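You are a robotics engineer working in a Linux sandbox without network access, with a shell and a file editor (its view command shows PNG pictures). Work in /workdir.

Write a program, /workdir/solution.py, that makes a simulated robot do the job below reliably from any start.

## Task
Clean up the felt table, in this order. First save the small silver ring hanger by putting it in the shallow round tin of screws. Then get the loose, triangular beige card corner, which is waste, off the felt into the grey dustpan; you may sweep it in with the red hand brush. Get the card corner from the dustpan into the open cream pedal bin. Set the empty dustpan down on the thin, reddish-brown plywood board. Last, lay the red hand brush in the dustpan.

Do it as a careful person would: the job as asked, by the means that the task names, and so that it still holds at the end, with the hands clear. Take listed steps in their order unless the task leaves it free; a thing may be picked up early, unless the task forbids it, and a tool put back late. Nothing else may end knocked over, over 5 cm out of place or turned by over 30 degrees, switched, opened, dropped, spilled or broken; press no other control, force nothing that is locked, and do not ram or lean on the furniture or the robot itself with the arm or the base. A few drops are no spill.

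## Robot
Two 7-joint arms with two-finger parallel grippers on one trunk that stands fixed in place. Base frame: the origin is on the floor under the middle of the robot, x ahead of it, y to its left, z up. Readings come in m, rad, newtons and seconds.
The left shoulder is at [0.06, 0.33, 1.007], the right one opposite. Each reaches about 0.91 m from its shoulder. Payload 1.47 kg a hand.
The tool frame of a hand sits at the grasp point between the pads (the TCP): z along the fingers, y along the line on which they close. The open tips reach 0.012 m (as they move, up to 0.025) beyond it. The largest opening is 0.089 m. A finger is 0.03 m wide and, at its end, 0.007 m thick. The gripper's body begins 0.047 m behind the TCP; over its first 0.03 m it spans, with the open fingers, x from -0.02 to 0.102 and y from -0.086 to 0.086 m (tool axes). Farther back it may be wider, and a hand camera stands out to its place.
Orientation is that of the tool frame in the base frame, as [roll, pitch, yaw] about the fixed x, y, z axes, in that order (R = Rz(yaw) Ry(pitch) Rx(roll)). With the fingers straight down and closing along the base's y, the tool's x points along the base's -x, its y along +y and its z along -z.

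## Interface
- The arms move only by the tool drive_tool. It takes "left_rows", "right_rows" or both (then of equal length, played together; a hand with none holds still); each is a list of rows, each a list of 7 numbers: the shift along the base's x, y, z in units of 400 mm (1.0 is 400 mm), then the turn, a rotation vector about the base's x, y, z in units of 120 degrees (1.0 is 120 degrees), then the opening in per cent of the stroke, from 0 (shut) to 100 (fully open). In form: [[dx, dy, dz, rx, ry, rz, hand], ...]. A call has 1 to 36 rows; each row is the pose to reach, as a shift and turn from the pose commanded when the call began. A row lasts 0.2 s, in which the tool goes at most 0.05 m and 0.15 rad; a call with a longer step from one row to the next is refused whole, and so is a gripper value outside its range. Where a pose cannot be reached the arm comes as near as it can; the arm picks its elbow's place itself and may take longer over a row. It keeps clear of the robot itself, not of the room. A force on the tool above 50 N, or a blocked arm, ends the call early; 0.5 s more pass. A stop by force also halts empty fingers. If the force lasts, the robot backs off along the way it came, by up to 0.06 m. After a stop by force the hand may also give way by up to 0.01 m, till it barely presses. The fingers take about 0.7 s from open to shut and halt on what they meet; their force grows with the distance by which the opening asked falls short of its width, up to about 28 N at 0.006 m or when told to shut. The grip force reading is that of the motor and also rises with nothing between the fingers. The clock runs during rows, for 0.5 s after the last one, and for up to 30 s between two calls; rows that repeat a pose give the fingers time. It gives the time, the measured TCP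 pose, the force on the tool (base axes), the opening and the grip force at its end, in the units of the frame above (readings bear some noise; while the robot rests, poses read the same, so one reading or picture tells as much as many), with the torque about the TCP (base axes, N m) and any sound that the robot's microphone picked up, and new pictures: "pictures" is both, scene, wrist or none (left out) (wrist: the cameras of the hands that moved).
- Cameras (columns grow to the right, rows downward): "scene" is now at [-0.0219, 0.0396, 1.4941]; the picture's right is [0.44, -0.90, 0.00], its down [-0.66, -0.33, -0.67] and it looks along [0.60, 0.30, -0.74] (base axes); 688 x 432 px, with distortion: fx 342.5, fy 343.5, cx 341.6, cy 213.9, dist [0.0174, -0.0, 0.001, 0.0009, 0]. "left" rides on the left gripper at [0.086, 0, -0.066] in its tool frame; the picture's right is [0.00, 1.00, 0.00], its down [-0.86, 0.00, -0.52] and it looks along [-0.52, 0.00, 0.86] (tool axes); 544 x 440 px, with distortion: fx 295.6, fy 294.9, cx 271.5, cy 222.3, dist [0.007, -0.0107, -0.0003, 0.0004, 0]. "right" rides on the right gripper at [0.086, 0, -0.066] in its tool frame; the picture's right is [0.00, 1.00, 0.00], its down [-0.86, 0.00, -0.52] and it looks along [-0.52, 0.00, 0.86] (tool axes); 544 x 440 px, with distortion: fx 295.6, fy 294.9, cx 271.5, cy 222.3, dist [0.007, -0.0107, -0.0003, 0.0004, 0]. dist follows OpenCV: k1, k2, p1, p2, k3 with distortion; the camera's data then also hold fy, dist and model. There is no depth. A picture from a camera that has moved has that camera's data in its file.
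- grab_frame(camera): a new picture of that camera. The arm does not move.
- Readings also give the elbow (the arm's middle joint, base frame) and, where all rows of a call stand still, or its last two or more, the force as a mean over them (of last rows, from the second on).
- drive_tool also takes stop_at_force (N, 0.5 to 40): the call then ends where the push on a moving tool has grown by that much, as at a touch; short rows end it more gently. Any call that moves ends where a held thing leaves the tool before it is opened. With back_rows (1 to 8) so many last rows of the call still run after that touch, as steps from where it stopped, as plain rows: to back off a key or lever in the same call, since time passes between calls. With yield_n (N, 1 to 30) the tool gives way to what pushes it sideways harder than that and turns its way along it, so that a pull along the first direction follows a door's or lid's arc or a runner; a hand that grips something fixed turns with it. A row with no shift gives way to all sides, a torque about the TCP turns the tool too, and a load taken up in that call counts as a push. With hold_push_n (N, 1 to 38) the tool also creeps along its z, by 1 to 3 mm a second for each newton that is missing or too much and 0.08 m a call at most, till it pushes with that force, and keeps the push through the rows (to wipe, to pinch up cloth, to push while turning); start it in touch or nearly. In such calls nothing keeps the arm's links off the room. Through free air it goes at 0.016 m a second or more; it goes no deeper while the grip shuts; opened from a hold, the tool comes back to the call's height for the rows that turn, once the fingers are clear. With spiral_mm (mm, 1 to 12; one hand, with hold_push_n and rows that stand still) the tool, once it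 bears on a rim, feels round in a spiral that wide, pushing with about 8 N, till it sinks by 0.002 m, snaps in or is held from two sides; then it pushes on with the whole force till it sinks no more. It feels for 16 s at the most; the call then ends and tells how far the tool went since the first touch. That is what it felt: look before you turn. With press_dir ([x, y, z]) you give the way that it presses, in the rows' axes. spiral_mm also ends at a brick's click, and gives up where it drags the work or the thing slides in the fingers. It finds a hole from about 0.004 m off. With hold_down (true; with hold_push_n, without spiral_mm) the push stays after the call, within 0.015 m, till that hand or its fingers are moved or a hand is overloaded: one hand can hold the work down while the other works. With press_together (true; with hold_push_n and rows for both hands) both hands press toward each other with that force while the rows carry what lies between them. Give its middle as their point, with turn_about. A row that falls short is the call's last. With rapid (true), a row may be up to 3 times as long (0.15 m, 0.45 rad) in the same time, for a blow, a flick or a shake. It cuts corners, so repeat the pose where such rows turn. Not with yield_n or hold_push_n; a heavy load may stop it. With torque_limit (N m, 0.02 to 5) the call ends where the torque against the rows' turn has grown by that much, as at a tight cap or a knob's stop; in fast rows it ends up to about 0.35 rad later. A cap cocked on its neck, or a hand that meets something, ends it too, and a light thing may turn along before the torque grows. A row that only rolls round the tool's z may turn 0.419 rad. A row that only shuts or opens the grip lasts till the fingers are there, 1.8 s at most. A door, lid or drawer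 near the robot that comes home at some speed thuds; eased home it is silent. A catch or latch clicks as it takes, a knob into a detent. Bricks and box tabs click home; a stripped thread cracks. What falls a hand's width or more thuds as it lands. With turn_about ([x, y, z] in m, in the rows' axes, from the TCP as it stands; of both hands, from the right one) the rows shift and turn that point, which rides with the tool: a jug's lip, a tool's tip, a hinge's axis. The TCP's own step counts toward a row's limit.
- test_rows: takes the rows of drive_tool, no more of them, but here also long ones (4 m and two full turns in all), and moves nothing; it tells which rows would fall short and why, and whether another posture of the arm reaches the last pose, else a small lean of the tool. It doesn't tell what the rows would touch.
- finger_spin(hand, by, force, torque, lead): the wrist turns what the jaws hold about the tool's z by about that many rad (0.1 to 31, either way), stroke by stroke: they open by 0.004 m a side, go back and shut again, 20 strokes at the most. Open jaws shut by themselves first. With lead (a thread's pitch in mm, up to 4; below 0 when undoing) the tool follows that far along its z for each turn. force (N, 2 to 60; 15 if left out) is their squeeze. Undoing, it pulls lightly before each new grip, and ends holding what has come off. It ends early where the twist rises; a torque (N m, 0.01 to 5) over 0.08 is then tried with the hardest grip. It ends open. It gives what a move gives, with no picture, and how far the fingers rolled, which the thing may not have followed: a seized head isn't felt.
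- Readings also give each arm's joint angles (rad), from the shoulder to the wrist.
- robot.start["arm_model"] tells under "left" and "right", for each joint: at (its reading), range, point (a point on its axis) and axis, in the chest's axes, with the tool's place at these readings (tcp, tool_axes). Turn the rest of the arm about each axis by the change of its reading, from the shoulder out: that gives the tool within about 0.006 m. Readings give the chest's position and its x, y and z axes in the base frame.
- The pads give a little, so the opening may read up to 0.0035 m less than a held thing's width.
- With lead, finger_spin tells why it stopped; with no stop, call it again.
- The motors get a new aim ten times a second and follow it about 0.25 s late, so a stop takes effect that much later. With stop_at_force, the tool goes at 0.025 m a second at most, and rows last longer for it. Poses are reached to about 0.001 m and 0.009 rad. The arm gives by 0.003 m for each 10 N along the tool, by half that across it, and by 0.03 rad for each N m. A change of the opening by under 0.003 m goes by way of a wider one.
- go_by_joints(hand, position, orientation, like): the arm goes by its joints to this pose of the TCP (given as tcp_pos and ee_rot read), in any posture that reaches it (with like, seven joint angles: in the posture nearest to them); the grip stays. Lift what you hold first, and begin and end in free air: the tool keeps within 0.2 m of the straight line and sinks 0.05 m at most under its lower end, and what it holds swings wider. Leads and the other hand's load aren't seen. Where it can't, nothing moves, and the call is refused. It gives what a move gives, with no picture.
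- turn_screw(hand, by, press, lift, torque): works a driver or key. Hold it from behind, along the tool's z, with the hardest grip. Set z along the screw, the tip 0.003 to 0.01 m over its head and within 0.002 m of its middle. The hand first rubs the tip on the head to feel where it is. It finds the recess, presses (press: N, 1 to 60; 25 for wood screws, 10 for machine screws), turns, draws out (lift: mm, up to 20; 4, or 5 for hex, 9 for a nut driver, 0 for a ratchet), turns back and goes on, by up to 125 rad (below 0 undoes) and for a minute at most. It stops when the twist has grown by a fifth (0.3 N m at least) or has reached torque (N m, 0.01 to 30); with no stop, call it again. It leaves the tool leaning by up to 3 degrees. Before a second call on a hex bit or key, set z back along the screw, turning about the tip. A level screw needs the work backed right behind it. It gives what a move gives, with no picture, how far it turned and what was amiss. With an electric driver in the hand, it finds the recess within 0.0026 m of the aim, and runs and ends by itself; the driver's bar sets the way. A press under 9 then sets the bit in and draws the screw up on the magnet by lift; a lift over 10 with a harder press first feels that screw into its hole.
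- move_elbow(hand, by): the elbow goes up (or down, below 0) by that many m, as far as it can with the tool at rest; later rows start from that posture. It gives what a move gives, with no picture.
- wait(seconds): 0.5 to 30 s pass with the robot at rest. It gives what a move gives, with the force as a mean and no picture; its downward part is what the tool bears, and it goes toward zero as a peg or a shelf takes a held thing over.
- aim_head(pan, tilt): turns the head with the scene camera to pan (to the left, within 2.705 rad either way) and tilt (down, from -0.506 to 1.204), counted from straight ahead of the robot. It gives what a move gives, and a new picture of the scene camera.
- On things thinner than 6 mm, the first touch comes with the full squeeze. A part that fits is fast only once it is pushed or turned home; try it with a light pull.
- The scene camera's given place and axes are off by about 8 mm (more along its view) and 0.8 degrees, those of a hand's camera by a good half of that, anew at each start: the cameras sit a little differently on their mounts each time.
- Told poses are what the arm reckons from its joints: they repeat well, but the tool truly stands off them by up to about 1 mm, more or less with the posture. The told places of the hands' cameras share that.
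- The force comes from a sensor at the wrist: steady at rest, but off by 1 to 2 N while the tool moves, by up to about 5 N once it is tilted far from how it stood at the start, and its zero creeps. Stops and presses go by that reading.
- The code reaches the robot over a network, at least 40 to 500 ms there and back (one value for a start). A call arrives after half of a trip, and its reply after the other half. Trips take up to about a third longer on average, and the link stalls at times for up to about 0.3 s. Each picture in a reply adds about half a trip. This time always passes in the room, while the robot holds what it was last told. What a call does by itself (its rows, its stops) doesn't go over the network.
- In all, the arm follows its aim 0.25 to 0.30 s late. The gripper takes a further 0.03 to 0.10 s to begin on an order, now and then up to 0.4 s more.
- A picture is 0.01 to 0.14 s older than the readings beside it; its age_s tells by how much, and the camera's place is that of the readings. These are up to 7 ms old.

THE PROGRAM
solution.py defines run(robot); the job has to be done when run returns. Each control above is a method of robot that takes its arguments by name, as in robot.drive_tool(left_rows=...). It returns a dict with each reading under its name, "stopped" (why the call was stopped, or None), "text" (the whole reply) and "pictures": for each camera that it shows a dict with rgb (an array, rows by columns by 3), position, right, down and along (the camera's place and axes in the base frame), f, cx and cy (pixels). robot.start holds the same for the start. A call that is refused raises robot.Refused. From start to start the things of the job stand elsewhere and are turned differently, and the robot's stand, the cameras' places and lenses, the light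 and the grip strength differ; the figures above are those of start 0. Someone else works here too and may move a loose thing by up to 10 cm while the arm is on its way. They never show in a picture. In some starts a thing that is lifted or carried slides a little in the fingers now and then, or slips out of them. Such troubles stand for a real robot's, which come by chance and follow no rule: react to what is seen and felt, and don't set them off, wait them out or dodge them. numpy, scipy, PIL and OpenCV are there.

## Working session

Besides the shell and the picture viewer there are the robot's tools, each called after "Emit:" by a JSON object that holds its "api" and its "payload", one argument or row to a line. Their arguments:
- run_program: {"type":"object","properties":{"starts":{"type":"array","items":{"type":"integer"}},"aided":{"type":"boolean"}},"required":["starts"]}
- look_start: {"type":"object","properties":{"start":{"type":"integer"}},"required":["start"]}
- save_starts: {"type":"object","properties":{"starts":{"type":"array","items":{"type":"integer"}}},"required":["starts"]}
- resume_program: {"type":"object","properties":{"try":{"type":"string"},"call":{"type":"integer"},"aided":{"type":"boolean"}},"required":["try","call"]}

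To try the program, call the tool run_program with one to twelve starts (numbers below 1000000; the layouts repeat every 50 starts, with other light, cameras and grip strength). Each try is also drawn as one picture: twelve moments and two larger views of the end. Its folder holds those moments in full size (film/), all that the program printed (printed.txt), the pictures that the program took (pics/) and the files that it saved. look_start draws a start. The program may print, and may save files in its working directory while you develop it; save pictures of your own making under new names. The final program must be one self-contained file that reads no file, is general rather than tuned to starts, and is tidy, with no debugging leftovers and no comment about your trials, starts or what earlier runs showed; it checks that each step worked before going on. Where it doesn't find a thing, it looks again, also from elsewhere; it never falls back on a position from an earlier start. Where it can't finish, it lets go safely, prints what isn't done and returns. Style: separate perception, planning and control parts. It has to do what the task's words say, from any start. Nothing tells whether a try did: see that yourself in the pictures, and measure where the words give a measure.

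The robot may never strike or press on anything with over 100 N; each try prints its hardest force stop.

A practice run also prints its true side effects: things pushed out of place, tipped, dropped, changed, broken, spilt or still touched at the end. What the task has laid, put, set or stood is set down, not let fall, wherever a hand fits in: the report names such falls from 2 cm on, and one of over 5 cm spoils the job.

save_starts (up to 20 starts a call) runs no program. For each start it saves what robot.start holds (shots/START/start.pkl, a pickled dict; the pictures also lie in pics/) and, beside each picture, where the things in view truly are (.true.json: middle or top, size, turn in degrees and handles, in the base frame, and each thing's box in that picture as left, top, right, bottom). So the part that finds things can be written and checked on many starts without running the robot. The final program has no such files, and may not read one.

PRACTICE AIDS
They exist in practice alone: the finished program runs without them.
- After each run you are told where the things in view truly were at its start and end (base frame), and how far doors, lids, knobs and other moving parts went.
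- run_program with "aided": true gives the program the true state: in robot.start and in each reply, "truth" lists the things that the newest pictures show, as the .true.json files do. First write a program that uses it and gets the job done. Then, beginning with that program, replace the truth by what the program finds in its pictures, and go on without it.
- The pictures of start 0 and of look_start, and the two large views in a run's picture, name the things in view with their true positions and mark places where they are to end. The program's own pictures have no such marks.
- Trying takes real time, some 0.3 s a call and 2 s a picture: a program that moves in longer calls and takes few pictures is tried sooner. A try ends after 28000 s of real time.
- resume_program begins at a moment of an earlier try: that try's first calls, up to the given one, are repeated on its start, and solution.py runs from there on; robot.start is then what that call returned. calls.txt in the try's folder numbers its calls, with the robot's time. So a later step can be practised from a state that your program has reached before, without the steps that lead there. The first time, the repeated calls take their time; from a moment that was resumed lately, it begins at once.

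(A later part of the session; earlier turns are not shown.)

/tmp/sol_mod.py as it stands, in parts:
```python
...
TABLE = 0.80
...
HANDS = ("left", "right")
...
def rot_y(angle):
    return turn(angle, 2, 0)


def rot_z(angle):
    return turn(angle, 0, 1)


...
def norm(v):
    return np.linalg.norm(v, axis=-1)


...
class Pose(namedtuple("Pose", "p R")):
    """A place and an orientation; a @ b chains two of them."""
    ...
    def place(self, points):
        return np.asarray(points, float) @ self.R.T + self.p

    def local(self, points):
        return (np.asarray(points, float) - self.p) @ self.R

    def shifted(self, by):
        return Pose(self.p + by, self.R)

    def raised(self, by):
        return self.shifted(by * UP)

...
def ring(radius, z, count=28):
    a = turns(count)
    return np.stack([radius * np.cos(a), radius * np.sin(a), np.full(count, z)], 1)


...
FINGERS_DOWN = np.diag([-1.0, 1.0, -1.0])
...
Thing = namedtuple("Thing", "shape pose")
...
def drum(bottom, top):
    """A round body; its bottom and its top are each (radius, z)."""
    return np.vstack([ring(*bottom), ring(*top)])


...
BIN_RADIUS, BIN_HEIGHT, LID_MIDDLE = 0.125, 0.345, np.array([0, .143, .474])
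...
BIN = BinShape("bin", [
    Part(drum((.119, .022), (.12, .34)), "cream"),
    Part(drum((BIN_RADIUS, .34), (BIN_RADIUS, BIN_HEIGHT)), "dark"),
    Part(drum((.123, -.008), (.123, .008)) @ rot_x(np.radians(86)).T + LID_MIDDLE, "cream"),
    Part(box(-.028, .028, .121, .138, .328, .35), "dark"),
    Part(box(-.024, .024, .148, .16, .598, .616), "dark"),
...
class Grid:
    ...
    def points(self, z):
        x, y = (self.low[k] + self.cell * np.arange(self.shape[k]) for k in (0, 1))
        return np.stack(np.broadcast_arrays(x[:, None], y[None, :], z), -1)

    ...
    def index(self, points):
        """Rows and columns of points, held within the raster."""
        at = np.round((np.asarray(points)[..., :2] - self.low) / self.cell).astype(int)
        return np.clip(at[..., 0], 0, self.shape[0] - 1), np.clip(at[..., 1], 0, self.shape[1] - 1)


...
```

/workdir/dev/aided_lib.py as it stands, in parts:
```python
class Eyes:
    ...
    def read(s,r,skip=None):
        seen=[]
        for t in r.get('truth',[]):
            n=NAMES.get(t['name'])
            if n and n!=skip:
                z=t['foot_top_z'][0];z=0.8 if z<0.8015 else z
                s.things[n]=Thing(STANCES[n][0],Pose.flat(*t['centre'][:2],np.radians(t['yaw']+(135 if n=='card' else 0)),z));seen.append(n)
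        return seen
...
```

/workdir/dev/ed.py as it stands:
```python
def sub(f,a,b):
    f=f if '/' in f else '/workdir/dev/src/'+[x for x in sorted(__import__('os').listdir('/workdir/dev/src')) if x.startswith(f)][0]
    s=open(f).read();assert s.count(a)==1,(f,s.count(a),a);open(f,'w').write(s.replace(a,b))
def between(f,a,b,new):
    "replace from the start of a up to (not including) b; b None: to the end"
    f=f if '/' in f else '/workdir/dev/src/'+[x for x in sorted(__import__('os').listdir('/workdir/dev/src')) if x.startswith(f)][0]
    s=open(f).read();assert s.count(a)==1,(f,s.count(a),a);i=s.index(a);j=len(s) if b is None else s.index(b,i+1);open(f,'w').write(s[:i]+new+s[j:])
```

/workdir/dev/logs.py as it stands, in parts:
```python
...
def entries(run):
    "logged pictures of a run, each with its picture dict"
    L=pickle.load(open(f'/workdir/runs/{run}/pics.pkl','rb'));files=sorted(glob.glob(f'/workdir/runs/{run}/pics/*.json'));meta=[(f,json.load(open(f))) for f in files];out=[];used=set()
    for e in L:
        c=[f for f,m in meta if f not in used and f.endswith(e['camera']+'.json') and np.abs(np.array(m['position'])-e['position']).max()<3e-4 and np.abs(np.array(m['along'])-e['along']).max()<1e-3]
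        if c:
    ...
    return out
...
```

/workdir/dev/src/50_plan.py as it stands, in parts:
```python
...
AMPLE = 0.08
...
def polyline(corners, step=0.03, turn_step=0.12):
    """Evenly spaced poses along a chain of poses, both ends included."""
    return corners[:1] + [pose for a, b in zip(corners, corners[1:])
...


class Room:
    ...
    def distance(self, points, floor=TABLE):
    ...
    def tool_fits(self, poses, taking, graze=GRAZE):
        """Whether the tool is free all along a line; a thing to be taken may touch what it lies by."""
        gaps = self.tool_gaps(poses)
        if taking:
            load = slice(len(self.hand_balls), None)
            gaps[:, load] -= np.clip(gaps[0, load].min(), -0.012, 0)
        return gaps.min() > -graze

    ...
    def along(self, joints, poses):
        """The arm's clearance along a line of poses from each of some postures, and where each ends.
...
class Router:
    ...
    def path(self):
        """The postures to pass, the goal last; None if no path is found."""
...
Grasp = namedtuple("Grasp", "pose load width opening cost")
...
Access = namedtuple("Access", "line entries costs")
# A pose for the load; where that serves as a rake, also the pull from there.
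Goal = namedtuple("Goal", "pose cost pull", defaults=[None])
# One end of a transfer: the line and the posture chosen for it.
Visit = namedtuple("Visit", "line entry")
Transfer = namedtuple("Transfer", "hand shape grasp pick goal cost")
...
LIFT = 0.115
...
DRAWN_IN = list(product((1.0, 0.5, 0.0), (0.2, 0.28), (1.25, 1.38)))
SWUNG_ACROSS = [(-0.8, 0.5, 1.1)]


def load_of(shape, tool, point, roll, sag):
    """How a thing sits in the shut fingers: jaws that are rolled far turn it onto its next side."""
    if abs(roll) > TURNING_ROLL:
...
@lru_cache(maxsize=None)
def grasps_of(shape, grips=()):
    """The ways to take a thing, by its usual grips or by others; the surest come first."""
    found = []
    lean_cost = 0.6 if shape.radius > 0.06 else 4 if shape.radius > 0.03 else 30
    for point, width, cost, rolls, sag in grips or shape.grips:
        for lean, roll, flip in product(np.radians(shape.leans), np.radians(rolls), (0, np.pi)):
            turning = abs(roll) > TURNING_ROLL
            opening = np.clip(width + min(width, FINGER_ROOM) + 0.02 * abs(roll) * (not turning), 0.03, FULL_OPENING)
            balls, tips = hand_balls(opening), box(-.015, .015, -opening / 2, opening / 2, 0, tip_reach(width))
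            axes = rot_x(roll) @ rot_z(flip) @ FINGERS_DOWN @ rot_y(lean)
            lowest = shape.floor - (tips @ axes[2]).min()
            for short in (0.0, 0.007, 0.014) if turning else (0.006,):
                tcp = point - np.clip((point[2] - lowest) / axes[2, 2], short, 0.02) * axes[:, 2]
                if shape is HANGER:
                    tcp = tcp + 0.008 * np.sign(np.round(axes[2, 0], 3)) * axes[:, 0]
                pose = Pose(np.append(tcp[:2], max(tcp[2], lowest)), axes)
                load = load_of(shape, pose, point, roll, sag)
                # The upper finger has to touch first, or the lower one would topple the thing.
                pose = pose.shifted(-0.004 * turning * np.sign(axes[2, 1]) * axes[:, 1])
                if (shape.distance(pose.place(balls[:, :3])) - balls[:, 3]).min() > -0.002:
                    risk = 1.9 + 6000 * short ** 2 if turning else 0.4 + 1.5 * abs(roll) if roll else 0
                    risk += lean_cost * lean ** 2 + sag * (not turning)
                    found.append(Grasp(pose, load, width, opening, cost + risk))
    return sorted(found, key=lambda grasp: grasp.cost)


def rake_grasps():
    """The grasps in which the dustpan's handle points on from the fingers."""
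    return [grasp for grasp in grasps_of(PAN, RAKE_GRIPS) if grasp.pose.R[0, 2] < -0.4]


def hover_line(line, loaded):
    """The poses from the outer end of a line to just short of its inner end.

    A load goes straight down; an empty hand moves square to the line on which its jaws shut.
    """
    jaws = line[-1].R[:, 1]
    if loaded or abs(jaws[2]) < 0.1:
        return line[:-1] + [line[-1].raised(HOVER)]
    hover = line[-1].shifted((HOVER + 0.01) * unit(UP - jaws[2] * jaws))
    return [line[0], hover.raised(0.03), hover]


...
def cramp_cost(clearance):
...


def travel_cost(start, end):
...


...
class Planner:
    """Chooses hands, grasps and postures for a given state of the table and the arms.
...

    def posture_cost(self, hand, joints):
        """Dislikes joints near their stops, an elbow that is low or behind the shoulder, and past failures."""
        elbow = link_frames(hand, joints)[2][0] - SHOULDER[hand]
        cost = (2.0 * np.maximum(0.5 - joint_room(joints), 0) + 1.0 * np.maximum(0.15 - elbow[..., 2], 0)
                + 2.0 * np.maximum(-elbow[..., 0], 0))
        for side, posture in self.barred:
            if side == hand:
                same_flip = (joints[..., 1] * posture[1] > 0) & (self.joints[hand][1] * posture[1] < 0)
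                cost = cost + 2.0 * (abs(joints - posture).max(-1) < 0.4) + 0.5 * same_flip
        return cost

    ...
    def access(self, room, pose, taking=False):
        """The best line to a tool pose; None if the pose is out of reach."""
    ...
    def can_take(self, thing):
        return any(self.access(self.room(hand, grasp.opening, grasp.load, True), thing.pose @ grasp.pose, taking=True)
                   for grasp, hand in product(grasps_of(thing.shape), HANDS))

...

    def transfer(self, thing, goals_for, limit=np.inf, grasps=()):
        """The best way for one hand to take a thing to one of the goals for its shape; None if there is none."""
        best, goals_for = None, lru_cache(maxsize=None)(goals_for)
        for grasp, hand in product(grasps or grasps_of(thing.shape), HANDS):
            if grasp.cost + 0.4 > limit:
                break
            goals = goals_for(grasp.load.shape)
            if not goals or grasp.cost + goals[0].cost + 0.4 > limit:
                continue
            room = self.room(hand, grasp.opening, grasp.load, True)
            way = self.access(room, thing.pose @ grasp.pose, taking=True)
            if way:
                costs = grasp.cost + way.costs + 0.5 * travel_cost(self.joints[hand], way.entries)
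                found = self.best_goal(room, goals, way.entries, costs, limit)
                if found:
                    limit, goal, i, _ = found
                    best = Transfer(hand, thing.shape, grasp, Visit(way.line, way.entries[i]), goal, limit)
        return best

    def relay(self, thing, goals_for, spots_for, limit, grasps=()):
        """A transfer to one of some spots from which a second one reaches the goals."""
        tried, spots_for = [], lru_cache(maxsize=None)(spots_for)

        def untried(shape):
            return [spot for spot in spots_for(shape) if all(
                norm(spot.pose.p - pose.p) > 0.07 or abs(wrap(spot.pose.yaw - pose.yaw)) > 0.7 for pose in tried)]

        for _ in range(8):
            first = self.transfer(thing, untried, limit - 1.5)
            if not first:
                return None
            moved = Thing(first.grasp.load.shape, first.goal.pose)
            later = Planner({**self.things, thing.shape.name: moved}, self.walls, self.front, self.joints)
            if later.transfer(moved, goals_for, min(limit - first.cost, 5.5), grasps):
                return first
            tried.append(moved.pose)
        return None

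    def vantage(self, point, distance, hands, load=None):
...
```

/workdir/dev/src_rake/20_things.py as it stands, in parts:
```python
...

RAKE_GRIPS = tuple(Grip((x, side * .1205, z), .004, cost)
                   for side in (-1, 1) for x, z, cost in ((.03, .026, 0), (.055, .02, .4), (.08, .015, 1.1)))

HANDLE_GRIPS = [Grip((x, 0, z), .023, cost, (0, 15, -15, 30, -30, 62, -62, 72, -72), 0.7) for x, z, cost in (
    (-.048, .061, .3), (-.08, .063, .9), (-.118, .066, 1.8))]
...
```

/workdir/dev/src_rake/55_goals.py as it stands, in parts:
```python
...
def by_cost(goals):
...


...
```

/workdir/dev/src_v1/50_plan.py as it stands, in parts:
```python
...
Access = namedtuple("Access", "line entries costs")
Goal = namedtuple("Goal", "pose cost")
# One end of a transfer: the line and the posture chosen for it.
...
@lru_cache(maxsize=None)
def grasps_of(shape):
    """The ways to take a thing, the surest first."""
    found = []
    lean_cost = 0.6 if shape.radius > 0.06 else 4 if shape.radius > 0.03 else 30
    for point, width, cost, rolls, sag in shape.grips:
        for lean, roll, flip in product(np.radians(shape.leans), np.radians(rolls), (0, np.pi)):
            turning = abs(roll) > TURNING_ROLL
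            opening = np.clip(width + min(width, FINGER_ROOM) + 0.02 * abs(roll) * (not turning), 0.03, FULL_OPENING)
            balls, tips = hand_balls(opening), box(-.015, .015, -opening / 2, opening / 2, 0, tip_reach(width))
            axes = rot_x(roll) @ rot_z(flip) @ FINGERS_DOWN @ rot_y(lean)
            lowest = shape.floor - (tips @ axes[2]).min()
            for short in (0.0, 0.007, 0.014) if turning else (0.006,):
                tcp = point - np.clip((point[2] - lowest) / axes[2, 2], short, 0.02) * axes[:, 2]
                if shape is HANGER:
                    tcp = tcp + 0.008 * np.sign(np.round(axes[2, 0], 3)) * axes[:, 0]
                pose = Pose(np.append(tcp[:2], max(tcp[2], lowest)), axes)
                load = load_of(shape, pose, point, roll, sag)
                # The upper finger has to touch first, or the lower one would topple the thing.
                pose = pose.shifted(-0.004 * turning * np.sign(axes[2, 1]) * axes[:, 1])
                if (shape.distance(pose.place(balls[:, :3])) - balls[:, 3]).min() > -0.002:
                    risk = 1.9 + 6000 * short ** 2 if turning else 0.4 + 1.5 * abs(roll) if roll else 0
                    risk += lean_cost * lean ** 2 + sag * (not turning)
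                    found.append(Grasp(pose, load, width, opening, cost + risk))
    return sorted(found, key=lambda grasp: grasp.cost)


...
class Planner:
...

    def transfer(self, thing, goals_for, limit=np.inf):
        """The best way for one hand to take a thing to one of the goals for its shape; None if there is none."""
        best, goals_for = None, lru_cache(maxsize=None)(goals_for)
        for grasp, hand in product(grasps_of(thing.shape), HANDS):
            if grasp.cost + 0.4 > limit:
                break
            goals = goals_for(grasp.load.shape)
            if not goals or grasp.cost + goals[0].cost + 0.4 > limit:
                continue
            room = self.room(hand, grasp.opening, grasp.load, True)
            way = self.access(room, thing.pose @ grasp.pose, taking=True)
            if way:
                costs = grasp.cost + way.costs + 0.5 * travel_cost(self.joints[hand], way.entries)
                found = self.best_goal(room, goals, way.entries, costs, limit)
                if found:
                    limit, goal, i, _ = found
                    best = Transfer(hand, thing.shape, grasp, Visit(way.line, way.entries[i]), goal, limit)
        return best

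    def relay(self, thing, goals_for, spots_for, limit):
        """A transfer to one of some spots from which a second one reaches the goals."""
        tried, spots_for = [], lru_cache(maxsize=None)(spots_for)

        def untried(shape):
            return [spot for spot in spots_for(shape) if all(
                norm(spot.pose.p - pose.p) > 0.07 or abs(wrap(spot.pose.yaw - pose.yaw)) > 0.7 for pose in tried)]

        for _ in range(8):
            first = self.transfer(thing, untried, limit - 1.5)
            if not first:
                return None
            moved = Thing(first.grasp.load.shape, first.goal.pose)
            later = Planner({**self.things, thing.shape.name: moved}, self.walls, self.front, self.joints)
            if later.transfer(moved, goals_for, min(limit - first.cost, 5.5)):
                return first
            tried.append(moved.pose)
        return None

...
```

```bash
cd /workdir/dev; cat tbinmove.py; cat common.py; cat logger.py; cat build.sh mk.sh skip.py; grep -n "class Grid" -A28 src/30*.py src/35*.py | head -60; cat ../runs/053_start*/printed.txt | head -60
```

```text
from tfar import *
for s in map(int,sys.argv[1:]):
    th,W,front,J=scene(s);b=th['bin'];br=th['brush'];print(s,'bin',b.pose.p,'wall gap',[round(float(w.offset-(b.pose.p+.0*S.UP)@w.normal-.125),3) for w in W],'front gap',round(float(b.pose.p@front[0]-front[1]),3))
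    for r in (.04,.08,.12,.16,.22,2):
        row=[]
        for a in np.arange(0,360,45):
            t2=dict(th);t2['bin']=S.Thing(b.shape,b.pose.shifted(r*S.heading(np.radians(a))))
            P=S.Planner(t2,W,front,J);ok=[]
            for g in S.grasps_of(br.shape):
                w=P.access(P.room('left',g.opening,g.load,True),br.pose@g.pose,True)
                if w: ok.append(g.cost+float(w.costs.min()))
                if len(ok)>5: break
            row.append('%3d:%d/%.1f'%(a,len(ok),min(ok,default=0)))
        print('  ',r,' '.join(row),flush=True)
import pickle,json,glob,os
import numpy as np
def load(s):
    d=pickle.load(open(f'/workdir/shots/{s}/start.pkl','rb'))
    T={}
    for c in ('scene','left','right'):
        for t in json.load(open(f'/workdir/shots/{s}/pics/000_{c}.true.json'))['things']: T[t['name']]=t
    return d,T
def starts(): return sorted(int(os.path.basename(p)) for p in glob.glob('/workdir/shots/*'))
import cv2
def proj(p,X):
    X=np.asarray(X,float);d=X-p['position'];z=d@p['along'];x=d@p['right']/z;y=d@p['down']/z;k=p['dist'];r2=x*x+y*y;f=1+k[0]*r2+k[1]*r2*r2
    u=p['f']*(x*f+2*k[2]*x*y+k[3]*(r2+2*x*x))+p['cx'];v=p['fy']*(y*f+k[2]*(r2+2*y*y)+2*k[3]*x*y)+p['cy']
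    bad=(z<0.02)|(r2>2.5)
    return np.stack([np.where(bad,-99,u),np.where(bad,-99,v)],-1)
def ray(p,uv):
    K=np.array([[p['f'],0,p['cx']],[0,p['fy'],p['cy']],[0,0,1]]);n=cv2.undistortPoints(np.array(uv,float).reshape(-1,1,2),K,np.array(p['dist'],float)).reshape(-1,2)
    return n[:,:1]*p['right']+n[:,1:]*p['down']+p['along']
def onz(p,uv,z):
    r=ray(p,uv);return p['position']+r*((z-p['position'][2])/r[:,2])[:,None]
def tri(obs):
    A=np.zeros((3,3));b=np.zeros(3)
    for p,uv in obs:
        r=ray(p,[uv])[0];r/=np.linalg.norm(r);M=np.eye(3)-np.outer(r,r);A+=M;b+=M@p['position']
    X=np.linalg.solve(A,b);return X,[float(np.linalg.norm(proj(p,X)-uv).round(1)) for p,uv in obs]
def ortho(p,x0,x1,y0,y1,res,z=0.8,grid=0.1):
    xs=np.arange(x1,x0,-res);ys=np.arange(y1,y0,-res);X=np.stack(np.broadcast_arrays(xs[:,None],ys[None],z),-1);uv=proj(p,X).astype(np.float32)
    im=cv2.remap(p['rgb'],uv[...,0],uv[...,1],cv2.INTER_LINEAR)
    if grid:
        for x in np.arange(np.ceil(x0/grid)*grid,x1,grid):
            r=int(round((x1-x)/res));im[max(r,0):r+1,::3]=(0,255,255);cv2.putText(im,'%.2f'%x,(0,r),0,0.35,(255,255,0))
        for y in np.arange(np.ceil(y0/grid)*grid,y1,grid):
            c=int(round((y1-y)/res));im[::3,max(c,0):c+1]=(0,255,255);cv2.putText(im,'%.2f'%y,(c,10),0,0.35,(255,255,0))
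    return im
def loadpic(f):
    p=json.load(open(f[:-4]+'.json'));p={k:(np.array(v) if isinstance(v,list) else v) for k,v in p.items()};p['rgb']=cv2.imread(f)[...,::-1].copy();return p
def src():
    return ''.join(open(f).read() for f in sorted(glob.glob('/workdir/dev/src/*.py')))
def module():
    import types,sys
    open('/tmp/sol_mod.py','w').write(src());m=types.ModuleType('sol');exec(compile(src(),'/tmp/sol_mod.py','exec'),m.__dict__);return m
def balls_of(S,r):
    C=[];R=[]
    if 'left_joint angles' not in r:
        c,p=list(r['pictures'].items())[0]
        if c=='scene': return np.zeros((0,3)),np.zeros(0)
        tool=S.Pose(p['position'],np.stack([p['right'],p['down'],p['along']],1))@S.HAND_CAMERA.inverse();b=S.hand_balls(0.089)
        return tool.place(b[:,:3]),b[:,3]*1.1+0.003
    for h in S.HANDS:
        c,rr,_=S.arm_balls(h,np.array(r[h+'_joint angles']),S.hand_balls(r[h+'_gripper_width']));C.append(c);R.append(rr)
    return np.vstack(C),np.concatenate(R)*1.1
NAMES={'picture hanger':'hanger','screw tin':'tin','card corner':'card','dustpan':'dustpan','pedal bin':'bin','plywood backing board':'board','hand brush':'brush'}
def truth_things(S,T):
    out={}
    for k,n in NAMES.items():
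        if k in T:
            t=T[k];yaw=np.radians(t['yaw']+(135 if n=='card' else 0))
            out[n]=S.Thing(S.STANCES[n][0],S.Pose.flat(*t['centre'][:2],yaw))
    return out
def truth_wall(S,things):
    pan=things['dustpan'].pose;n=-pan.R[:,0];n=n*np.cos(0.13)-S.UP*np.sin(0.13)
    foot=pan.place((-(0.85-0.288),0,0));return [S.Wall(n,foot@n)]
OLD_SURVEY='''
def _survey(self):
    eyes = self.eyes
    views = eyes.start_views()
    for angle in (0.85, 0.2, -0.45):
        views.append(eyes.from_head(0.6 * heading(angle) + TABLE * UP))
    eyes.find("bin", views)
    views.append(eyes.from_head(middle_of(eyes.things["bin"])))
    eyes.doubted["bin"] = eyes.ANYWHERE
    eyes.lid_seen=True
    for name in LEAST:
        eyes.find(name, views)
    eyes.map_room(views)
Job.survey=_survey
'''
_src=src
def src(): return _src()+(OLD_SURVEY if os.environ.get('OLD') else '')

import pickle as _pk, builtins as _bi, time as _time
NAMES={'picture hanger':'hanger','screw tin':'tin','card corner':'card','dustpan':'dustpan','pedal bin':'bin','plywood backing board':'board','hand brush':'brush'}
np.set_printoptions(precision=3,suppress=True,linewidth=220)
_call=Arms.call;LAST={};PICS=[];CTX={};_LOG=[]
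def note(*a):
    if not _LOG: _LOG.append(open('log.txt','w'))
    _bi.print(*a,file=_LOG[0],flush=True)
def print(*a,**k):
    note('>>',*a);_bi.print(*a,flush=True)
def dump(control,a,r):
    r=r and {k:({c:{x:y for x,y in p.items() if x!='rgb'} for c,p in (v or {}).items()} if k=='pictures' else v) for k,v in r.items()}
    with open('replies.pkl','ab') as f: _pk.dump((control,a,r),f)
def keep(arms,r):
    for c,p in (r.get('pictures') or {}).items():
        H=arms;load=H.load
        PICS.append(dict(camera=c,position=np.array(p['position']),along=np.array(p['along']),n=CTX.get('n',0),stage=CTX.get('stage'),truth=r.get('truth'),
            readings={k:v for k,v in arms.readings.items() if k.startswith(('left_','right_'))},
            load=(H.hand,load.shape.name,load.pose.p,load.pose.R) if load else None))
        _pk.dump(PICS,open('pics.pkl','wb'))
def call(self,control,**a):
    if not PICS: keep(self,self.robot.start);dump('start',{},self.robot.start)
    CTX['n']=CTX.get('n',0)+1
    try: r=_call(self,control,**a)
    except self.robot.Refused as e: note('REFUSED',control,e,a.get('like'));dump(control,a,None);raise
    keep(self,r);dump(control,a,r)
    h=a.get('hand') or ('left' if 'left_rows' in a else 'right' if 'right_rows' in a else None);o='%3d %6.1f %s '%(CTX['n'],r.get('time',0),control[:5])
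    if h: o+='%s p%s w%.4f g%.0f F%s '%(h[0],self.pose(h).p,self.width(h),r[h+'_gripper_force'],np.array(r[h+'_wrist_force']))
    if 'camera' in a: o+=a['camera']
    if 'like' in a and abs(self.joints(h)-a['like']).max()>.15: o+='dq%s '%(self.joints(h)-a['like']).round(2)
    if r.get('stopped'): o+='STOP '+r['stopped'][:110]
    snd=[l for l in r.get('text','').split('\n') if 'heard' in l.lower() or 'thud' in l.lower()]
    if snd: o+=' SOUND %s'%snd
    for t in r.get('truth') or []:
        n=NAMES.get(t['name'])
        if n:
            v=(*t['centre'],t['yaw'],t['tilt'])
            if n in LAST and (norm(np.array(v[:3])-LAST[n][:3])>0.002 or abs(v[3]-LAST[n][3])>1.5 or abs(v[4]-LAST[n][4])>1.5):
                o+=' [%s %s'%(n,v)
                if h: o+=' rel%s'%self.pose(h).local(v[:3])
                o+=']';LAST[n]=v
            LAST.setdefault(n,v)
    note(o);return r
Arms.call=call

def _wrap(cls,fn,pre=None,post=None):
    f=getattr(cls,fn)
    def g(s,*a,**k):
        if pre: pre(s,*a,**k)
        t=_time.time();r=f(s,*a,**k)
        if post: post(s,r,_time.time()-t,*a,**k)
        return r
    setattr(cls,fn,g)
def _stage(*a): CTX['stage']=a if len(a)>1 else a[0];note('=====',*a)
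def _err(th):
    n=th.shape.name
    if n not in LAST: return '%s(%.3f %.3f %.0f)'%(n,*th.pose.p[:2],np.degrees(th.pose.yaw))
    v=LAST[n];sym={'board':180,'tin':1e-6}.get(n,360);k=STANCES[n].index(th.shape)
    return '%s%s %.0f/%.0f'%(n,'*'*k,1000*norm(th.pose.p[:2]-v[:2]),(np.degrees(th.pose.yaw)-v[3]-(135 if n=='card' else 0)+sym/2)%sym-sym/2)
def _plan(p): return p and '%s c%.1f g%.1f x%.2f lean %.0f roll %.0f'%(p.hand,p.cost,p.goal.cost,p.grasp.pose.p[0],np.degrees(np.arccos(-p.grasp.pose.R[2,2])),np.degrees(np.arcsin(p.grasp.pose.R[2,1])))
CTX['stage']='survey'
_wrap(Job,'survey',None,lambda s,r,t:note('survey',[_err(x) for x in s.eyes.things.values()],s.eyes.walls,s.eyes.front))
_wrap(Job,'search',lambda s,n:_stage('look',n,None))
_wrap(Job,'stand_back',lambda s:_stage('end',None,None))
_wrap(Job,'stow',lambda s,n:note('stowed',n))
_wrap(Handler,'take',lambda s,p:_stage('take',p.shape.name,None))
_wrap(Handler,'put',lambda s,g,t,target=None:_stage('put',s.arms.load.shape.name,target))
_wrap(Planner,'transfer',None,lambda s,r,t,*a,**k:note('  transfer',_plan(r),'%.1fs'%t))
_wrap(Planner,'relay',None,lambda s,r,t,*a,**k:print('relay',a[0].shape.name,'direct %.1f'%a[3],_plan(r),'%.0fs'%t))
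_wrap(Planner,'vantage',None,lambda s,r,t,*a:note('  vantage',a[0],a[1],r and r[0],'%.1fs'%t))
_wrap(Router,'path',None,lambda s,r,t:(r is None or len(r)>1) and note('  route',r and len(r),s.margin,s.end_clearance,'%.1fs'%t))
_wrap(Eyes,'find',None,lambda s,r,t,n,v:note('  find',_err(s.things[n]) if r else n+' NO'))
_wrap(Eyes,'review',lambda s,*a,**k:CTX.update(d=set(s.doubted)),lambda s,r,t,*a,**k:set(s.doubted)-CTX['d'] and note('  DOUBT',set(s.doubted)-CTX['d']))
_hit=hanger_in_tin;_cib=card_in_bin
def hanger_in_tin(v,t): r=_hit(v,t);note('  in tin %.2f'%r);return r
def card_in_bin(v,t): r=_cib(v,t);note('  in bin %.0f'%(r*1e6));return r
_wrap(Handler,'rake',lambda s,g,target:(_stage('put','dustpan',target),_bi.print('RAKE')))
_wrap(Planner,'can_take',None,lambda s,r,t,*a:note('  can_take',r,'%.1fs'%t))
#!/bin/bash
cd /workdir/dev; ./mk.sh ${1:-900} src/*.py logger.py
#!/bin/bash
# usage: mk.sh seconds file...
s=$1; shift
( cat "$@"; echo; echo "WATCHDOG_S = $s"; cat /workdir/dev/watchdog.py ) > /workdir/solution.py
python3 -m py_compile /workdir/solution.py

_survey=Job.survey
def _sv(s):
    _survey(s)
    for n in('hanger','card'): s.stowed.add(n);s.eyes.things.pop(n,None)
Job.survey=_sv
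src/30_view.py:7:class Grid:
src/30_view.py-8-    """A raster laid over a level plane; rows run along x and columns along y."""
src/30_view.py-9-
src/30_view.py-10-    def __init__(self, low, high, cell):
src/30_view.py-11-        self.low, self.cell = np.array(low[:2], float), cell
src/30_view.py-12-        self.shape = tuple(np.ceil((np.array(high[:2]) - self.low) / cell).astype(int))
src/30_view.py-13-
src/30_view.py-14-    def points(self, z):
src/30_view.py-15-        x, y = (self.low[k] + self.cell * np.arange(self.shape[k]) for k in (0, 1))
src/30_view.py-16-        return np.stack(np.broadcast_arrays(x[:, None], y[None, :], z), -1)
src/30_view.py-17-
src/30_view.py-18-    def point(self, row, col, z):
src/30_view.py-19-        return np.stack(np.broadcast_arrays(self.low[0] + self.cell * np.asarray(row),
src/30_view.py-20-                                            self.low[1] + self.cell * np.asarray(col), z), -1)
src/30_view.py-21-
src/30_view.py-22-    def index(self, points):
src/30_view.py-23-        """Rows and columns of points, held within the raster."""
src/30_view.py-24-        at = np.round((np.asarray(points)[..., :2] - self.low) / self.cell).astype(int)
src/30_view.py-25-        return np.clip(at[..., 0], 0, self.shape[0] - 1), np.clip(at[..., 1], 0, self.shape[1] - 1)
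src/30_view.py-26-
src/30_view.py-27-
src/30_view.py-28-def blur(image, sigma):
src/30_view.py-29-    return cv2.GaussianBlur(np.asarray(image, np.float32), (0, 0), sigma)
src/30_view.py-30-
src/30_view.py-31-
src/30_view.py-32-def grow(mask, by):
src/30_view.py-33-    """Dilate a mask by so many pixels, or erode it if that is below zero."""
src/30_view.py-34-    disc = cv2.getStructuringElement(cv2.MORPH_ELLIPSE, (2 * abs(by) + 1,) * 2)
src/30_view.py-35-    return (cv2.dilate if by > 0 else cv2.erode)(mask.astype(np.uint8), disc) > 0
plan 0.30337245776727806 left [ 0.002 -0.119  0.331] 0.048
width 0.0084
closed [0.574 0.554 1.131] [-2.  -1.5 -0.2] [ 0.12 -0.02 -0.45] [([0.527, 0.447, 0.972], 156.0, 0, None), ([0.468, 0.311, 1.274], None, None, 94.0)]
lift 0.008
True
pushed [0.574 0.5   1.137] [-0.3  5.7 -6.3] [ 0.18 -0.07 -0.38] [([0.526, 0.397, 0.976], 156.0, 2, None), ([0.466, 0.254, 1.273], None, None, 94.0)]
True
lifted [0.574 0.496 1.14 ] [ 0.6  6.9 -5.3] [ 0.47 -0.2  -0.3 ] [([0.526, 0.395, 0.977], 155.0, 2, None), ([0.462, 0.249, 1.273], None, None, 94.0)]
True
pulled [0.575 0.548 1.136] [ -0.1  -3.1 -19.8] [ 0.66 -0.47  0.29] [([0.53, 0.443, 0.975], 157.0, 1, None), ([0.469, 0.302, 1.273], None, None, 94.0)]
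True
lowered [0.574 0.554 1.133] [  1.5  -1.7 -17.9] [ 0.83 -0.29  0.51] [([0.53, 0.446, 0.973], 158.0, 0, None), ([0.472, 0.309, 1.274], None, None, 94.0)]
left [0.521 0.53  1.246] [ 0.1 -0.3  0. ] [0.05 0.01 0.02] [([0.531, 0.447, 0.972], 158.0, 0, None), ([0.475, 0.311, 1.274], None, None, 94.0)]
The table is cleaned up.
plan 0.3039403782605522 left [ 0.002 -0.119  0.331] 0.048
width 0.0084
closed [0.576 0.555 1.131] [-4.8 -4.2  0.6] [ 0.1  -0.03 -0.41] [([0.527, 0.447, 0.972], 156.0, 0, None), ([0.468, 0.312, 1.274], None, None, 94.0)]
lift 0.004
True
pushed [0.576 0.502 1.13 ] [-0.7  5.1 -6.4] [ 0.21 -0.21 -0.45] [([0.528, 0.394, 0.973], 157.0, 0, None), ([0.47, 0.257, 1.274], None, None, 94.0)]
True
lifted [0.576 0.494 1.136] [  0.1   3.  -11.7] [ 0.65 -0.26 -0.13] [([0.528, 0.389, 0.975], 156.0, 1, None), ([0.467, 0.247, 1.273], None, None, 94.0)]
True
pulled [0.577 0.552 1.141] [ -0.2  -2.8 -20.4] [ 0.71 -0.65  0.32] [([0.531, 0.45, 0.978], 156.0, 3, None), ([0.463, 0.304, 1.272], None, None, 94.0)]
True
lowered [0.576 0.559 1.138] [  3.    2.1 -11.7] [ 0.81 -0.52  0.37] [([0.53, 0.454, 0.976], 156.0, 2, None), ([0.464, 0.312, 1.273], None, None, 94.0)]
left [0.52  0.53  1.242] [-0.2 -0.3  0.2] [ 0.05 -0.02  0.01] [([0.532, 0.459, 0.972], 157.0, 0, None), ([0.475, 0.322, 1.274], None, None, 94.0)]
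The table is cleaned up.
plan 0.1305392579400197 left [ 0.    -0.119  0.331] 0.048
width 0.0081
closed [0.453 0.525 1.132] [ 1.4 -6.3  0.3] [-0.25 -0.03  0.29] [([0.495, 0.414, 0.972], -160.0, 0, None), ([0.546, 0.275, 1.274], None, None, 94.0)]
lift 0.008
True
pushed [0.45  0.476 1.141] [-0.6  9.7 -3.4] [0.57 0.21 0.35] [([0.493, 0.371, 0.977], -159.0, 2, None), ([0.548, 0.222, 1.273], None, None, 94.0)]
True
lifted [0.454 0.461 1.135] [  0.4   4.  -11.4] [0.78 0.07 0.43] [([0.495, 0.352, 0.974], -160.0, 1, None), ([0.546, 0.209, 1.273], None, None, 94.0)]
True
pulled [0.453 0.524 1.141] [ -0.5  -2.2 -20.8] [ 0.88  0.49 -0.34] [([0.488, 0.417, 0.977], -161.0, 2, None), ([0.542, 0.266, 1.273], None, None, 94.0)]
True
lowered [0.452 0.529 1.137] [ -3.9   3.9 -11.4] [ 0.8   0.45 -0.32] [([0.488, 0.42, 0.975], -162.0, 1, None), ([0.537, 0.274, 1.273], None, None, 94.0)]
left [0.453 0.527 1.242] [-0.2  0.1 -0.1] [-0.01 -0.04  0.02] [([0.486, 0.423, 0.972], -162.0, 0, None), ([0.532, 0.283, 1.274], None, None, 94.0)]
The table is cleaned up.
plan 0.11340068473441933 left [ 0.    -0.119  0.331] 0.048
width 0.008
closed [0.458 0.526 1.131] [ 2.6 -6.9  0. ] [-0.17 -0.07 -0.5 ] [([0.495, 0.414, 0.972], -159.0, 0, None), ([0.547, 0.276, 1.274], None, None, 94.0)]
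lift 0.008
True
pushed [0.455 0.478 1.139] [-0.7  7.5 -5.2] [0.43 0.16 0.28] [([0.498, 0.373, 0.976], -156.0, 2, None), ([0.559, 0.229, 1.273], None, None, 94.0)]
True
lifted [0.458 0.464 1.136] [ 0.4  5.  -9.7] [0.68 0.12 0.36] [([0.499, 0.357, 0.975], -157.0, 1, None), ([0.557, 0.214, 1.273], None, None, 94.0)]
True
pulled [0.458 0.522 1.14 ] [ -0.3  -2.7 -21. ] [ 1.    0.35 -0.33] [([0.489, 0.414, 0.977], -161.0, 2, None), ([0.545, 0.265, 1.273], None, None, 94.0)]
True
lowered [0.456 0.528 1.135] [ -3.    1.7 -13.5] [ 0.93  0.59 -0.48] [([0.489, 0.417, 0.974], -161.0, 1, None), ([0.54, 0.274, 1.273], None, None, 94.0)]
left [0.457 0.531 1.243] [0.1 0.  0.1] [0.   0.01 0.  ] [([0.487, 0.419, 0.972], -161.0, 0, None), ([0.535, 0.279, 1.274], None, None, 94.0)]
The table is cleaned up.
```

View /workdir/start0/pics/000_scene.png

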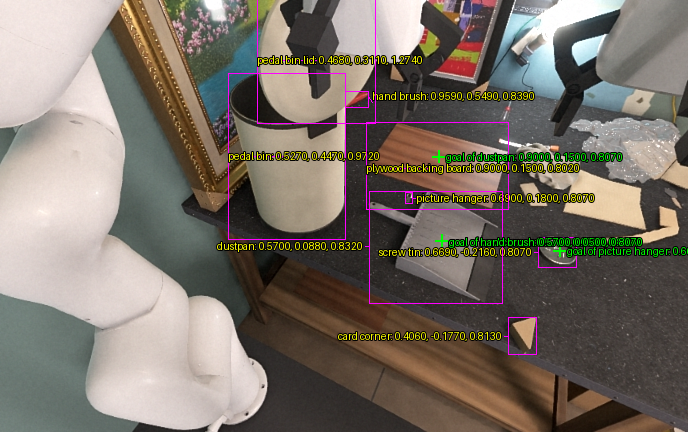

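```bash
cd /workdir/dev; diff <(cat src_v1/70*.py) src/70*.py | head -150; grep -n "def resting" -A16 src/35*.py; grep -n "def covers" -A8 src/3*.py;  grep -n "def find_frame" -A32 src/35*.py; grep -n "def table_front" -A28 src/35*.py
```

```text
35a36
>     RAKINGS = 6
43c44
<         self.taken_from, self.mishaps = {}, 0
---
>         self.taken_from, self.mishaps, self.rakings = {}, 0, 0
145,146c146,151
<     def bare_felt(self):
<         return self.eyes.bare & self.eyes.table_cells(self.HAND_ROOM)
---
>     def bare_felt(self, name):
>         """The cells on which a thing may be set down; the dustpan frees those round its own place."""
>         bare, thing = self.eyes.bare & self.eyes.table_cells(self.HAND_ROOM), self.eyes.things[name]
>         if thing.shape is PAN and thing.pose.p[2] == TABLE:
>             bare |= PAN.distance(thing.pose.local(self.eyes.CELLS.points(TABLE + 0.03))) < 0.04
>         return bare
149c154
<         return goals_on_felt(shape, self.eyes.CELLS, self.bare_felt(), near)
---
>         return goals_on_felt(shape, self.eyes.CELLS, self.bare_felt(shape.name), near)
164,167c169,174
<         cells = self.eyes.CELLS
<         vacated = PAN.distance(pan.pose.local(cells.points(TABLE + 0.03))) < 0.04
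<         spots = goals_clear_of(pan.pose, middle_of(thing), cells, self.bare_felt() | vacated)
<         plan = self.handler.planner().transfer(pan, lambda shape: spots)
---
>         spots = goals_clear_of(pan.pose, middle_of(thing), self.eyes.CELLS, self.bare_felt("dustpan"))
>         return self.shift(pan, lambda shape: spots)
> 
>     def shift(self, thing, spots_for):
>         """Move a thing to one of some spots; False if no hand can."""
>         plan = self.handler.planner().transfer(thing, spots_for)
171c178
<             self.locate("dustpan")
---
>             self.locate(thing.shape.name)
190c197
<     def fetch(self, step):
---
>     def fetch(self, step, grasps=()):
195c202
<         plan = planner.transfer(thing, goals)
---
>         plan = planner.transfer(thing, goals, grasps=grasps)
197c204
<         relay = cost > self.RELAY_ABOVE and step.target != "bin" and planner.relay(thing, goals, spots, cost)
---
>         relay = cost > self.RELAY_ABOVE and step.target != "bin" and planner.relay(thing, goals, spots, cost, grasps)
209a217,249
>     def brush_is_out_of_reach(self):
>         """Whether the brush lies where no hand can take it, also after a closer look."""
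>         for looked in (False, True):
>             self.locate("brush")
>             brush, pan = self.eyes.things["brush"], self.eyes.things["dustpan"]
>             if covers(pan, *PAN_BODY, middle_of(brush)) or self.handler.planner().can_take(brush):
>                 return False
>             if not looked:
>                 self.look_round(middle_of(brush))
>         return True
> 
>     def rake_brush(self):
>         """Draw the brush nearer with the empty dustpan."""
>         self.locate("dustpan")
>         things = self.eyes.things
>         step = Step("dustpan", "brush", partial(rake_goals, things), 0, "rake the brush nearer")
>         self.rakings += 1
>         self.fetch(step, rake_grasps())
>         if self.arms.load:
>             try:
>                 self.handler.rake(step.goals(things["brush"], PAN), "brush")
>             finally:
>                 if self.arms.load:
>                     self.park()
> 
>     def clear_board(self):
>         """Move the brush away if it lies on the board, or has been raked close to it; True if that is done."""
>         things, half = self.eyes.things, BOARD_HALF + (0.03 if self.rakings else -0.03)
>         brush = things["brush"]
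>         if not any(covers(things["board"], -half, half, point) for point in brush.pose.place(brush.shape.skin)):
>             return False
>         return self.shift(brush, partial(self.spots_for, home_of(things)))
> 
214c254,256
<             if not self.make_room(step.name, 0.035):
---
>             if step.name not in VESSEL and self.rakings < self.RAKINGS and self.brush_is_out_of_reach():
>                 self.rake_brush()
>             elif not (step.target == "board" and self.clear_board() or self.make_room(step.name, 0.035)):
28:def resting(shape, x, y, yaw, others):
29-    """A thing at a place on the table, at the height of what lies there."""
30-    if shape.name in ("board", "bin"):
31-        return Thing(shape, Pose.flat(x, y, yaw))
32-    return Thing(shape, Pose.flat(x, y, yaw, level_at(Pose.flat(x, y, yaw).place(shape.middle), others)))
33-
34-
35-class Backdrop:
36-    """What one picture would show without a certain thing, and where that thing would be hidden."""
37-
38-    def __init__(self, view, shape, level, others):
39-        above = level + shape.highs[:, 2].max() / 3
40-        self.view, self.open = view, view.free & ~view.shadow(others.values(), above)
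41-        self.match = view.likeness("felt")
42-        parts = [Part(pose.place(part.points), part.colour) for other, pose in others.values() for part in other.parts]
43-        for points, colour in parts:
44-            if points[:, 2].max() <= above + 0.004:
src/35_fit.py:14:def covers(thing, low, high, point):
src/35_fit.py-15-    local = thing.pose.local(point)[:2]
src/35_fit.py-16-    return bool((local > low).all() and (local < high).all())
src/35_fit.py-17-
src/35_fit.py-18-
src/35_fit.py-19-def level_at(point, things):
src/35_fit.py-20-    """The height of what a thing at this point rests on."""
src/35_fit.py-21-    if "dustpan" in things and covers(things["dustpan"], *PAN_BODY, point):
src/35_fit.py-22-        return things["dustpan"].pose.p[2] + PAN_FLOOR
343:def find_frame(views, things, front):
344-    """The face of the big gold frame that leans at the table's end; None if its foot is not seen."""
345-    (across, edge), bin_ = front, things["bin"].pose.p
346-    points = Grid(*TABLE_GRID, 0.005).points(TABLE)
347-    gold = np.zeros(points.shape[:2], bool)
348-    for view in views:
349-        seen = view.sample(view.likeness("gold") * (view.free & ~view.shadow(things.values(), 0)), points) > 0.4
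350-        bristles = grow(view.sample(view.likeness("red"), points) > 0.6, 12)
351-        gold |= grow(grow(seen, -1), 1) & ~bristles
352-    points = points[gold & (points @ across > edge + 0.03) & (points @ across < edge + 0.85)]
353-    gaps = []
354-    for side in (1, -1):
355-        beyond = np.sort((points - bin_) @ np.cross(UP, across) * side)
356-        gaps += [(gap, side) for gap in beyond[beyond > 0.1][20:21] if gap < 0.55]
357-    if not gaps:
358-        return None
359-    gap, side = min(gaps)
360-    outward = side * np.cross(UP, across)
361-    normal = outward * np.cos(FRAME_LEAN) - UP * np.sin(FRAME_LEAN)
362-    return Wall(normal, (bin_ + (gap - 0.015) * outward) @ normal)
325:def table_front(views, things):
326-    """The table's front edge: the level direction from it across the table, and its offset that way."""
327-    grid = Grid((-0.1, -1.0), (0.8, 1.0), 0.005)
328-    points, rise = grid.points(TABLE), 0.0
329-    for view in views:
330-        in_sight = grow(view.sample(view.free & ~view.shadow(things.values(), 0), points) > 0.99, -3)
331-        felt = blur(view.sample(view.felt, points), 1.0)
332-        rise = rise + np.stack([cv2.Sobel(felt, cv2.CV_32F, k, 1 - k) * in_sight for k in (0, 1)], -1)
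333-    edge = norm(rise) > 0.5
334-    points, rise = points[edge][:, :2], rise[edge]
335-    best = (-np.inf, None, None)
336-    for across in map(heading, np.radians(np.arange(-70, 70.1, 0.5))):
337-        votes, offsets = np.histogram(points @ across[:2], np.arange(-0.1, 0.55, 0.005), weights=rise @ across[:2])
338-        votes = np.convolve(votes, (1, 2, 1), "same")
339-        best = max(best, (votes.max(), across, offsets[votes.argmax()]), key=lambda entry: entry[0])
340-    return best[1:]
341-
342-
343-def find_frame(views, things, front):
344-    """The face of the big gold frame that leans at the table's end; None if its foot is not seen."""
345-    (across, edge), bin_ = front, things["bin"].pose.p
346-    points = Grid(*TABLE_GRID, 0.005).points(TABLE)
347-    gold = np.zeros(points.shape[:2], bool)
348-    for view in views:
349-        seen = view.sample(view.likeness("gold") * (view.free & ~view.shadow(things.values(), 0)), points) > 0.4
350-        bristles = grow(view.sample(view.likeness("red"), points) > 0.6, 12)
351-        gold |= grow(grow(seen, -1), 1) & ~bristles
352-    points = points[gold & (points @ across > edge + 0.03) & (points @ across < edge + 0.85)]
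353-    gaps = []
```

```bash
cd /workdir/dev; cp src_v1/55*.py src_v1/60*.py src_v1/70*.py src/; cat > /tmp/e1.py <<'EOF'
import sys; sys.path.insert(0,'/workdir/dev')
from ed import *
between('20','RAKE_GRIPS = tuple(','HANDLE_GRIPS = [','')
sub('50','''def grasps_of(shape, grips=()):
    """The ways to take a thing, by its usual grips or by others; the surest come first."""''','''def grasps_of(shape):
    """The ways to take a thing; the surest come first."""''')
sub('50','in grips or shape.grips:','in shape.grips:')
between('50','def rake_grasps():','def hover_line(','')
sub('50','''# A pose for the load; where that serves as a rake, also the pull from there.
Goal = namedtuple("Goal", "pose cost pull", defaults=[None])''','''Goal = namedtuple("Goal", "pose cost")''')
sub('50','''SWUNG_ACROSS = [(-0.8, 0.5, 1.1)]
''','''SWUNG_ACROSS = [(-0.8, 0.5, 1.1)]
# The bin is too heavy to carry; it is slid by its rim, opposite the lid.
RIM_GRASPS = [Grasp(Pose(np.array([0, -.119, .331]), rot_z(flip) @ FINGERS_DOWN @ rot_y(lean)), None, .008, .06,
                    0.6 * lean ** 2) for lean, flip in product(np.radians((0, 15, -15, 30, -30)), (0, np.pi))]
''')
sub('50','''        if taking:
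            load = slice''','''        if taking and self.load:
            load = slice''')
sub('50','def transfer(self, thing, goals_for, limit=np.inf, grasps=()):','def transfer(self, thing, goals_for, limit=np.inf):')
sub('50','product(grasps or grasps_of(thing.shape), HANDS)','product(grasps_of(thing.shape), HANDS)')
sub('50','def relay(self, thing, goals_for, spots_for, limit, grasps=()):','def relay(self, thing, goals_for, spots_for, limit):')
sub('50','''            later = Planner({**self.things, thing.shape.name: moved}, self.walls, self.front, self.joints)
            if later.transfer(moved, goals_for, min(limit - first.cost, 5.5), grasps):
                return first
            tried.append(moved.pose)
        return None
''','''            if self.after(moved).transfer(moved, goals_for, min(limit - first.cost, 5.5)):
                return first
            tried.append(moved.pose)
        return None

    def slide(self, goal):
        """The best way for one hand to slide the bin to a goal; None if there is none."""
        start, plans = self.things["bin"].pose, []
        for grasp, hand in product(RIM_GRASPS, HANDS):
            way = self.access(self.room(hand, grasp.opening, None, True), start @ grasp.pose)
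            if not way:
                continue
            end = goal.pose @ grasp.pose
            stages = [(start, way.line), *((pose, [pose @ grasp.pose]) for pose in polyline([start, goal.pose])),
                      (goal.pose, [end, end.raised(LIFT)])]
            joints, clear = way.entries, AMPLE
            for pose, corners in stages:
                room = self.after(Thing(BIN, pose)).room(hand, grasp.opening, None, True)
                gaps, joints = room.along(joints, polyline(corners, 0.04))
                clear = np.minimum(clear, gaps)
            costs = grasp.cost + way.costs + cramp_cost(clear) + 0.5 * travel_cost(self.joints[hand], way.entries)
            plans += [Transfer(hand, BIN, grasp, Visit(way.line, entry), goal, cost)
                      for entry, cost in zip(way.entries[clear > 0], costs[clear > 0])]
        return min(plans, key=lambda plan: plan.cost, default=None)

    def slide_aside(self, goals, thing, goals_for):
        """A slide of the bin to that one of some goals which best frees a thing for its transfer."""
        best, limit = None, np.inf
        for goal in goals:
            freed = self.after(Thing(BIN, goal.pose)).transfer(thing, goals_for, limit - goal.cost)
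            plan = freed and self.slide(goal)
            if plan:
                best, limit = plan, freed.cost + goal.cost
        return best
''')
sub('50','''    def posture_cost(self, hand, joints):''','''    def after(self, moved):
        """A planner for the table as it will be once a thing has been moved."""
        return Planner({**self.things, moved.shape.name: moved}, self.walls, self.front, self.joints)

    def posture_cost(self, hand, joints):''')
s=open('/workdir/dev/src/55_goals.py').read()
s+='''

def way_is_clear(things, end):
    """Whether the bin can slide to a pose without meeting any of the other things."""
    wall = np.vstack([pose.place(drum((BIN_RADIUS, 0), (BIN_RADIUS, 0.05)))
                      for pose in polyline([things["bin"].pose, end])[1:]])
    return all(shape.distance(pose.local(wall)).min() > 0.005 for shape, pose in things.values() if shape is not BIN)


def goals_aside(things, grid, bare):
    """Places to which the bin can slide over bare felt, about in the direction of its lid."""
    start, goals = things["bin"].pose, []
    bare = bare | (norm(grid.points(TABLE) - start.p) < BIN_RADIUS + 0.05)
    for far, off in product((0.12, 0.16, 0.2), (0, 0.2, -0.2, 0.4, -0.4)):
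        end = start.shifted(far * rot_z(off) @ start.R[:, 1])
        swept = np.vstack([pose.place(ring(BIN_RADIUS, 0)) for pose in polyline([start, end])])
        if bare[grid.index(swept)].all() and way_is_clear(things, end):
            goals.append(Goal(end, 0.5 * abs(off) + 2 * abs(far - 0.16)))
    return by_cost(goals)
'''
open('/workdir/dev/src/55_goals.py','w').write(s)
EOF
python3 /tmp/e1.py; grep -n "def take" -A50 src/60*.py
```

```text
249:    def take(self, plan):
250-        """Pick up a thing as planned."""
251-        hand, shape, grasp, load = plan.hand, plan.shape, plan.grasp, plan.grasp.load
252-
253-        def aim():
254-            thing = self.sighted(shape.name)
255-            if thing.shape is not shape:
256-                raise Mishap(f"the {shape.name} lies on another side")
257-            return thing.pose @ grasp.pose
258-
259-        self.shunned.append((hand, plan.pick.line[-1]))
260-        self.use(hand)
261-        self.arms.set_opening(hand, grasp.opening)
262-        line = self.approach(plan.pick, load, grasp.opening, aim, True)
263-        self.close_in(line[-1], 4)
264-        if norm(self.arms.pose(hand).p - line[-1].p) < 0.004:
265-            shut = grasp.width - LIGHT_SQUEEZE if shape is HANGER else 0.0
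266-            self.arms.set_opening(hand, shut, steps=2 + int(60 * grasp.opening))
267-            if self.arms.grips() and 0.3 * grasp.width < self.arms.width(hand) < grasp.width + 0.016:
268-                self.arms.load = load
269-                self.leave(line)
270-                self.shunned.pop()
271-                return
272-            self.arms.set_opening(hand, grasp.opening)
273-        self.leave(line)
274-        raise NoHold(f"the fingers did not get hold of the {shape.name}")
275-
276-    def put(self, goals, touch, target=None):
277-        """Take the load to the best of some goals and let go of it; they go along with a named target."""
278-        hand, load = self.arms.hand, self.arms.load
279-        found = self.planner().best_goal(self.room(hand), goals, self.arms.joints(hand)[None], np.zeros(1))
280-        if not found:
281-            raise OutOfReach(f"the {load.shape.name} cannot be brought to its place like this")
282-        visit = found[3]
283-        end = visit.line[-1]
284-        on_target = target and self.eyes.things[target].pose.inverse() @ end
285-        self.shunned.append((hand, end))
286-        line = self.approach(visit, load, self.arms.width(hand) + 0.02,
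287-                             lambda: self.sighted(target).pose @ on_target if target else end, False)
288-        self.shunned.pop()
289-        self.close_in(line[-1].raised(-0.006 if touch else 0), touch or 3)
290-        if self.arms.grips():
291-            self.let_go()
292-        self.leave(line)
293-
294-    def put_straight_down(self):
295-        """Lower the load till it touches whatever is beneath, and let go of it."""
296-        start = self.arms.pose(self.arms.hand)
297-        self.close_in(start.raised(TABLE - start.p[2]), 4)
298-        self.let_go()
299-        self.arms.drive(self.arms.hand, [start])
```

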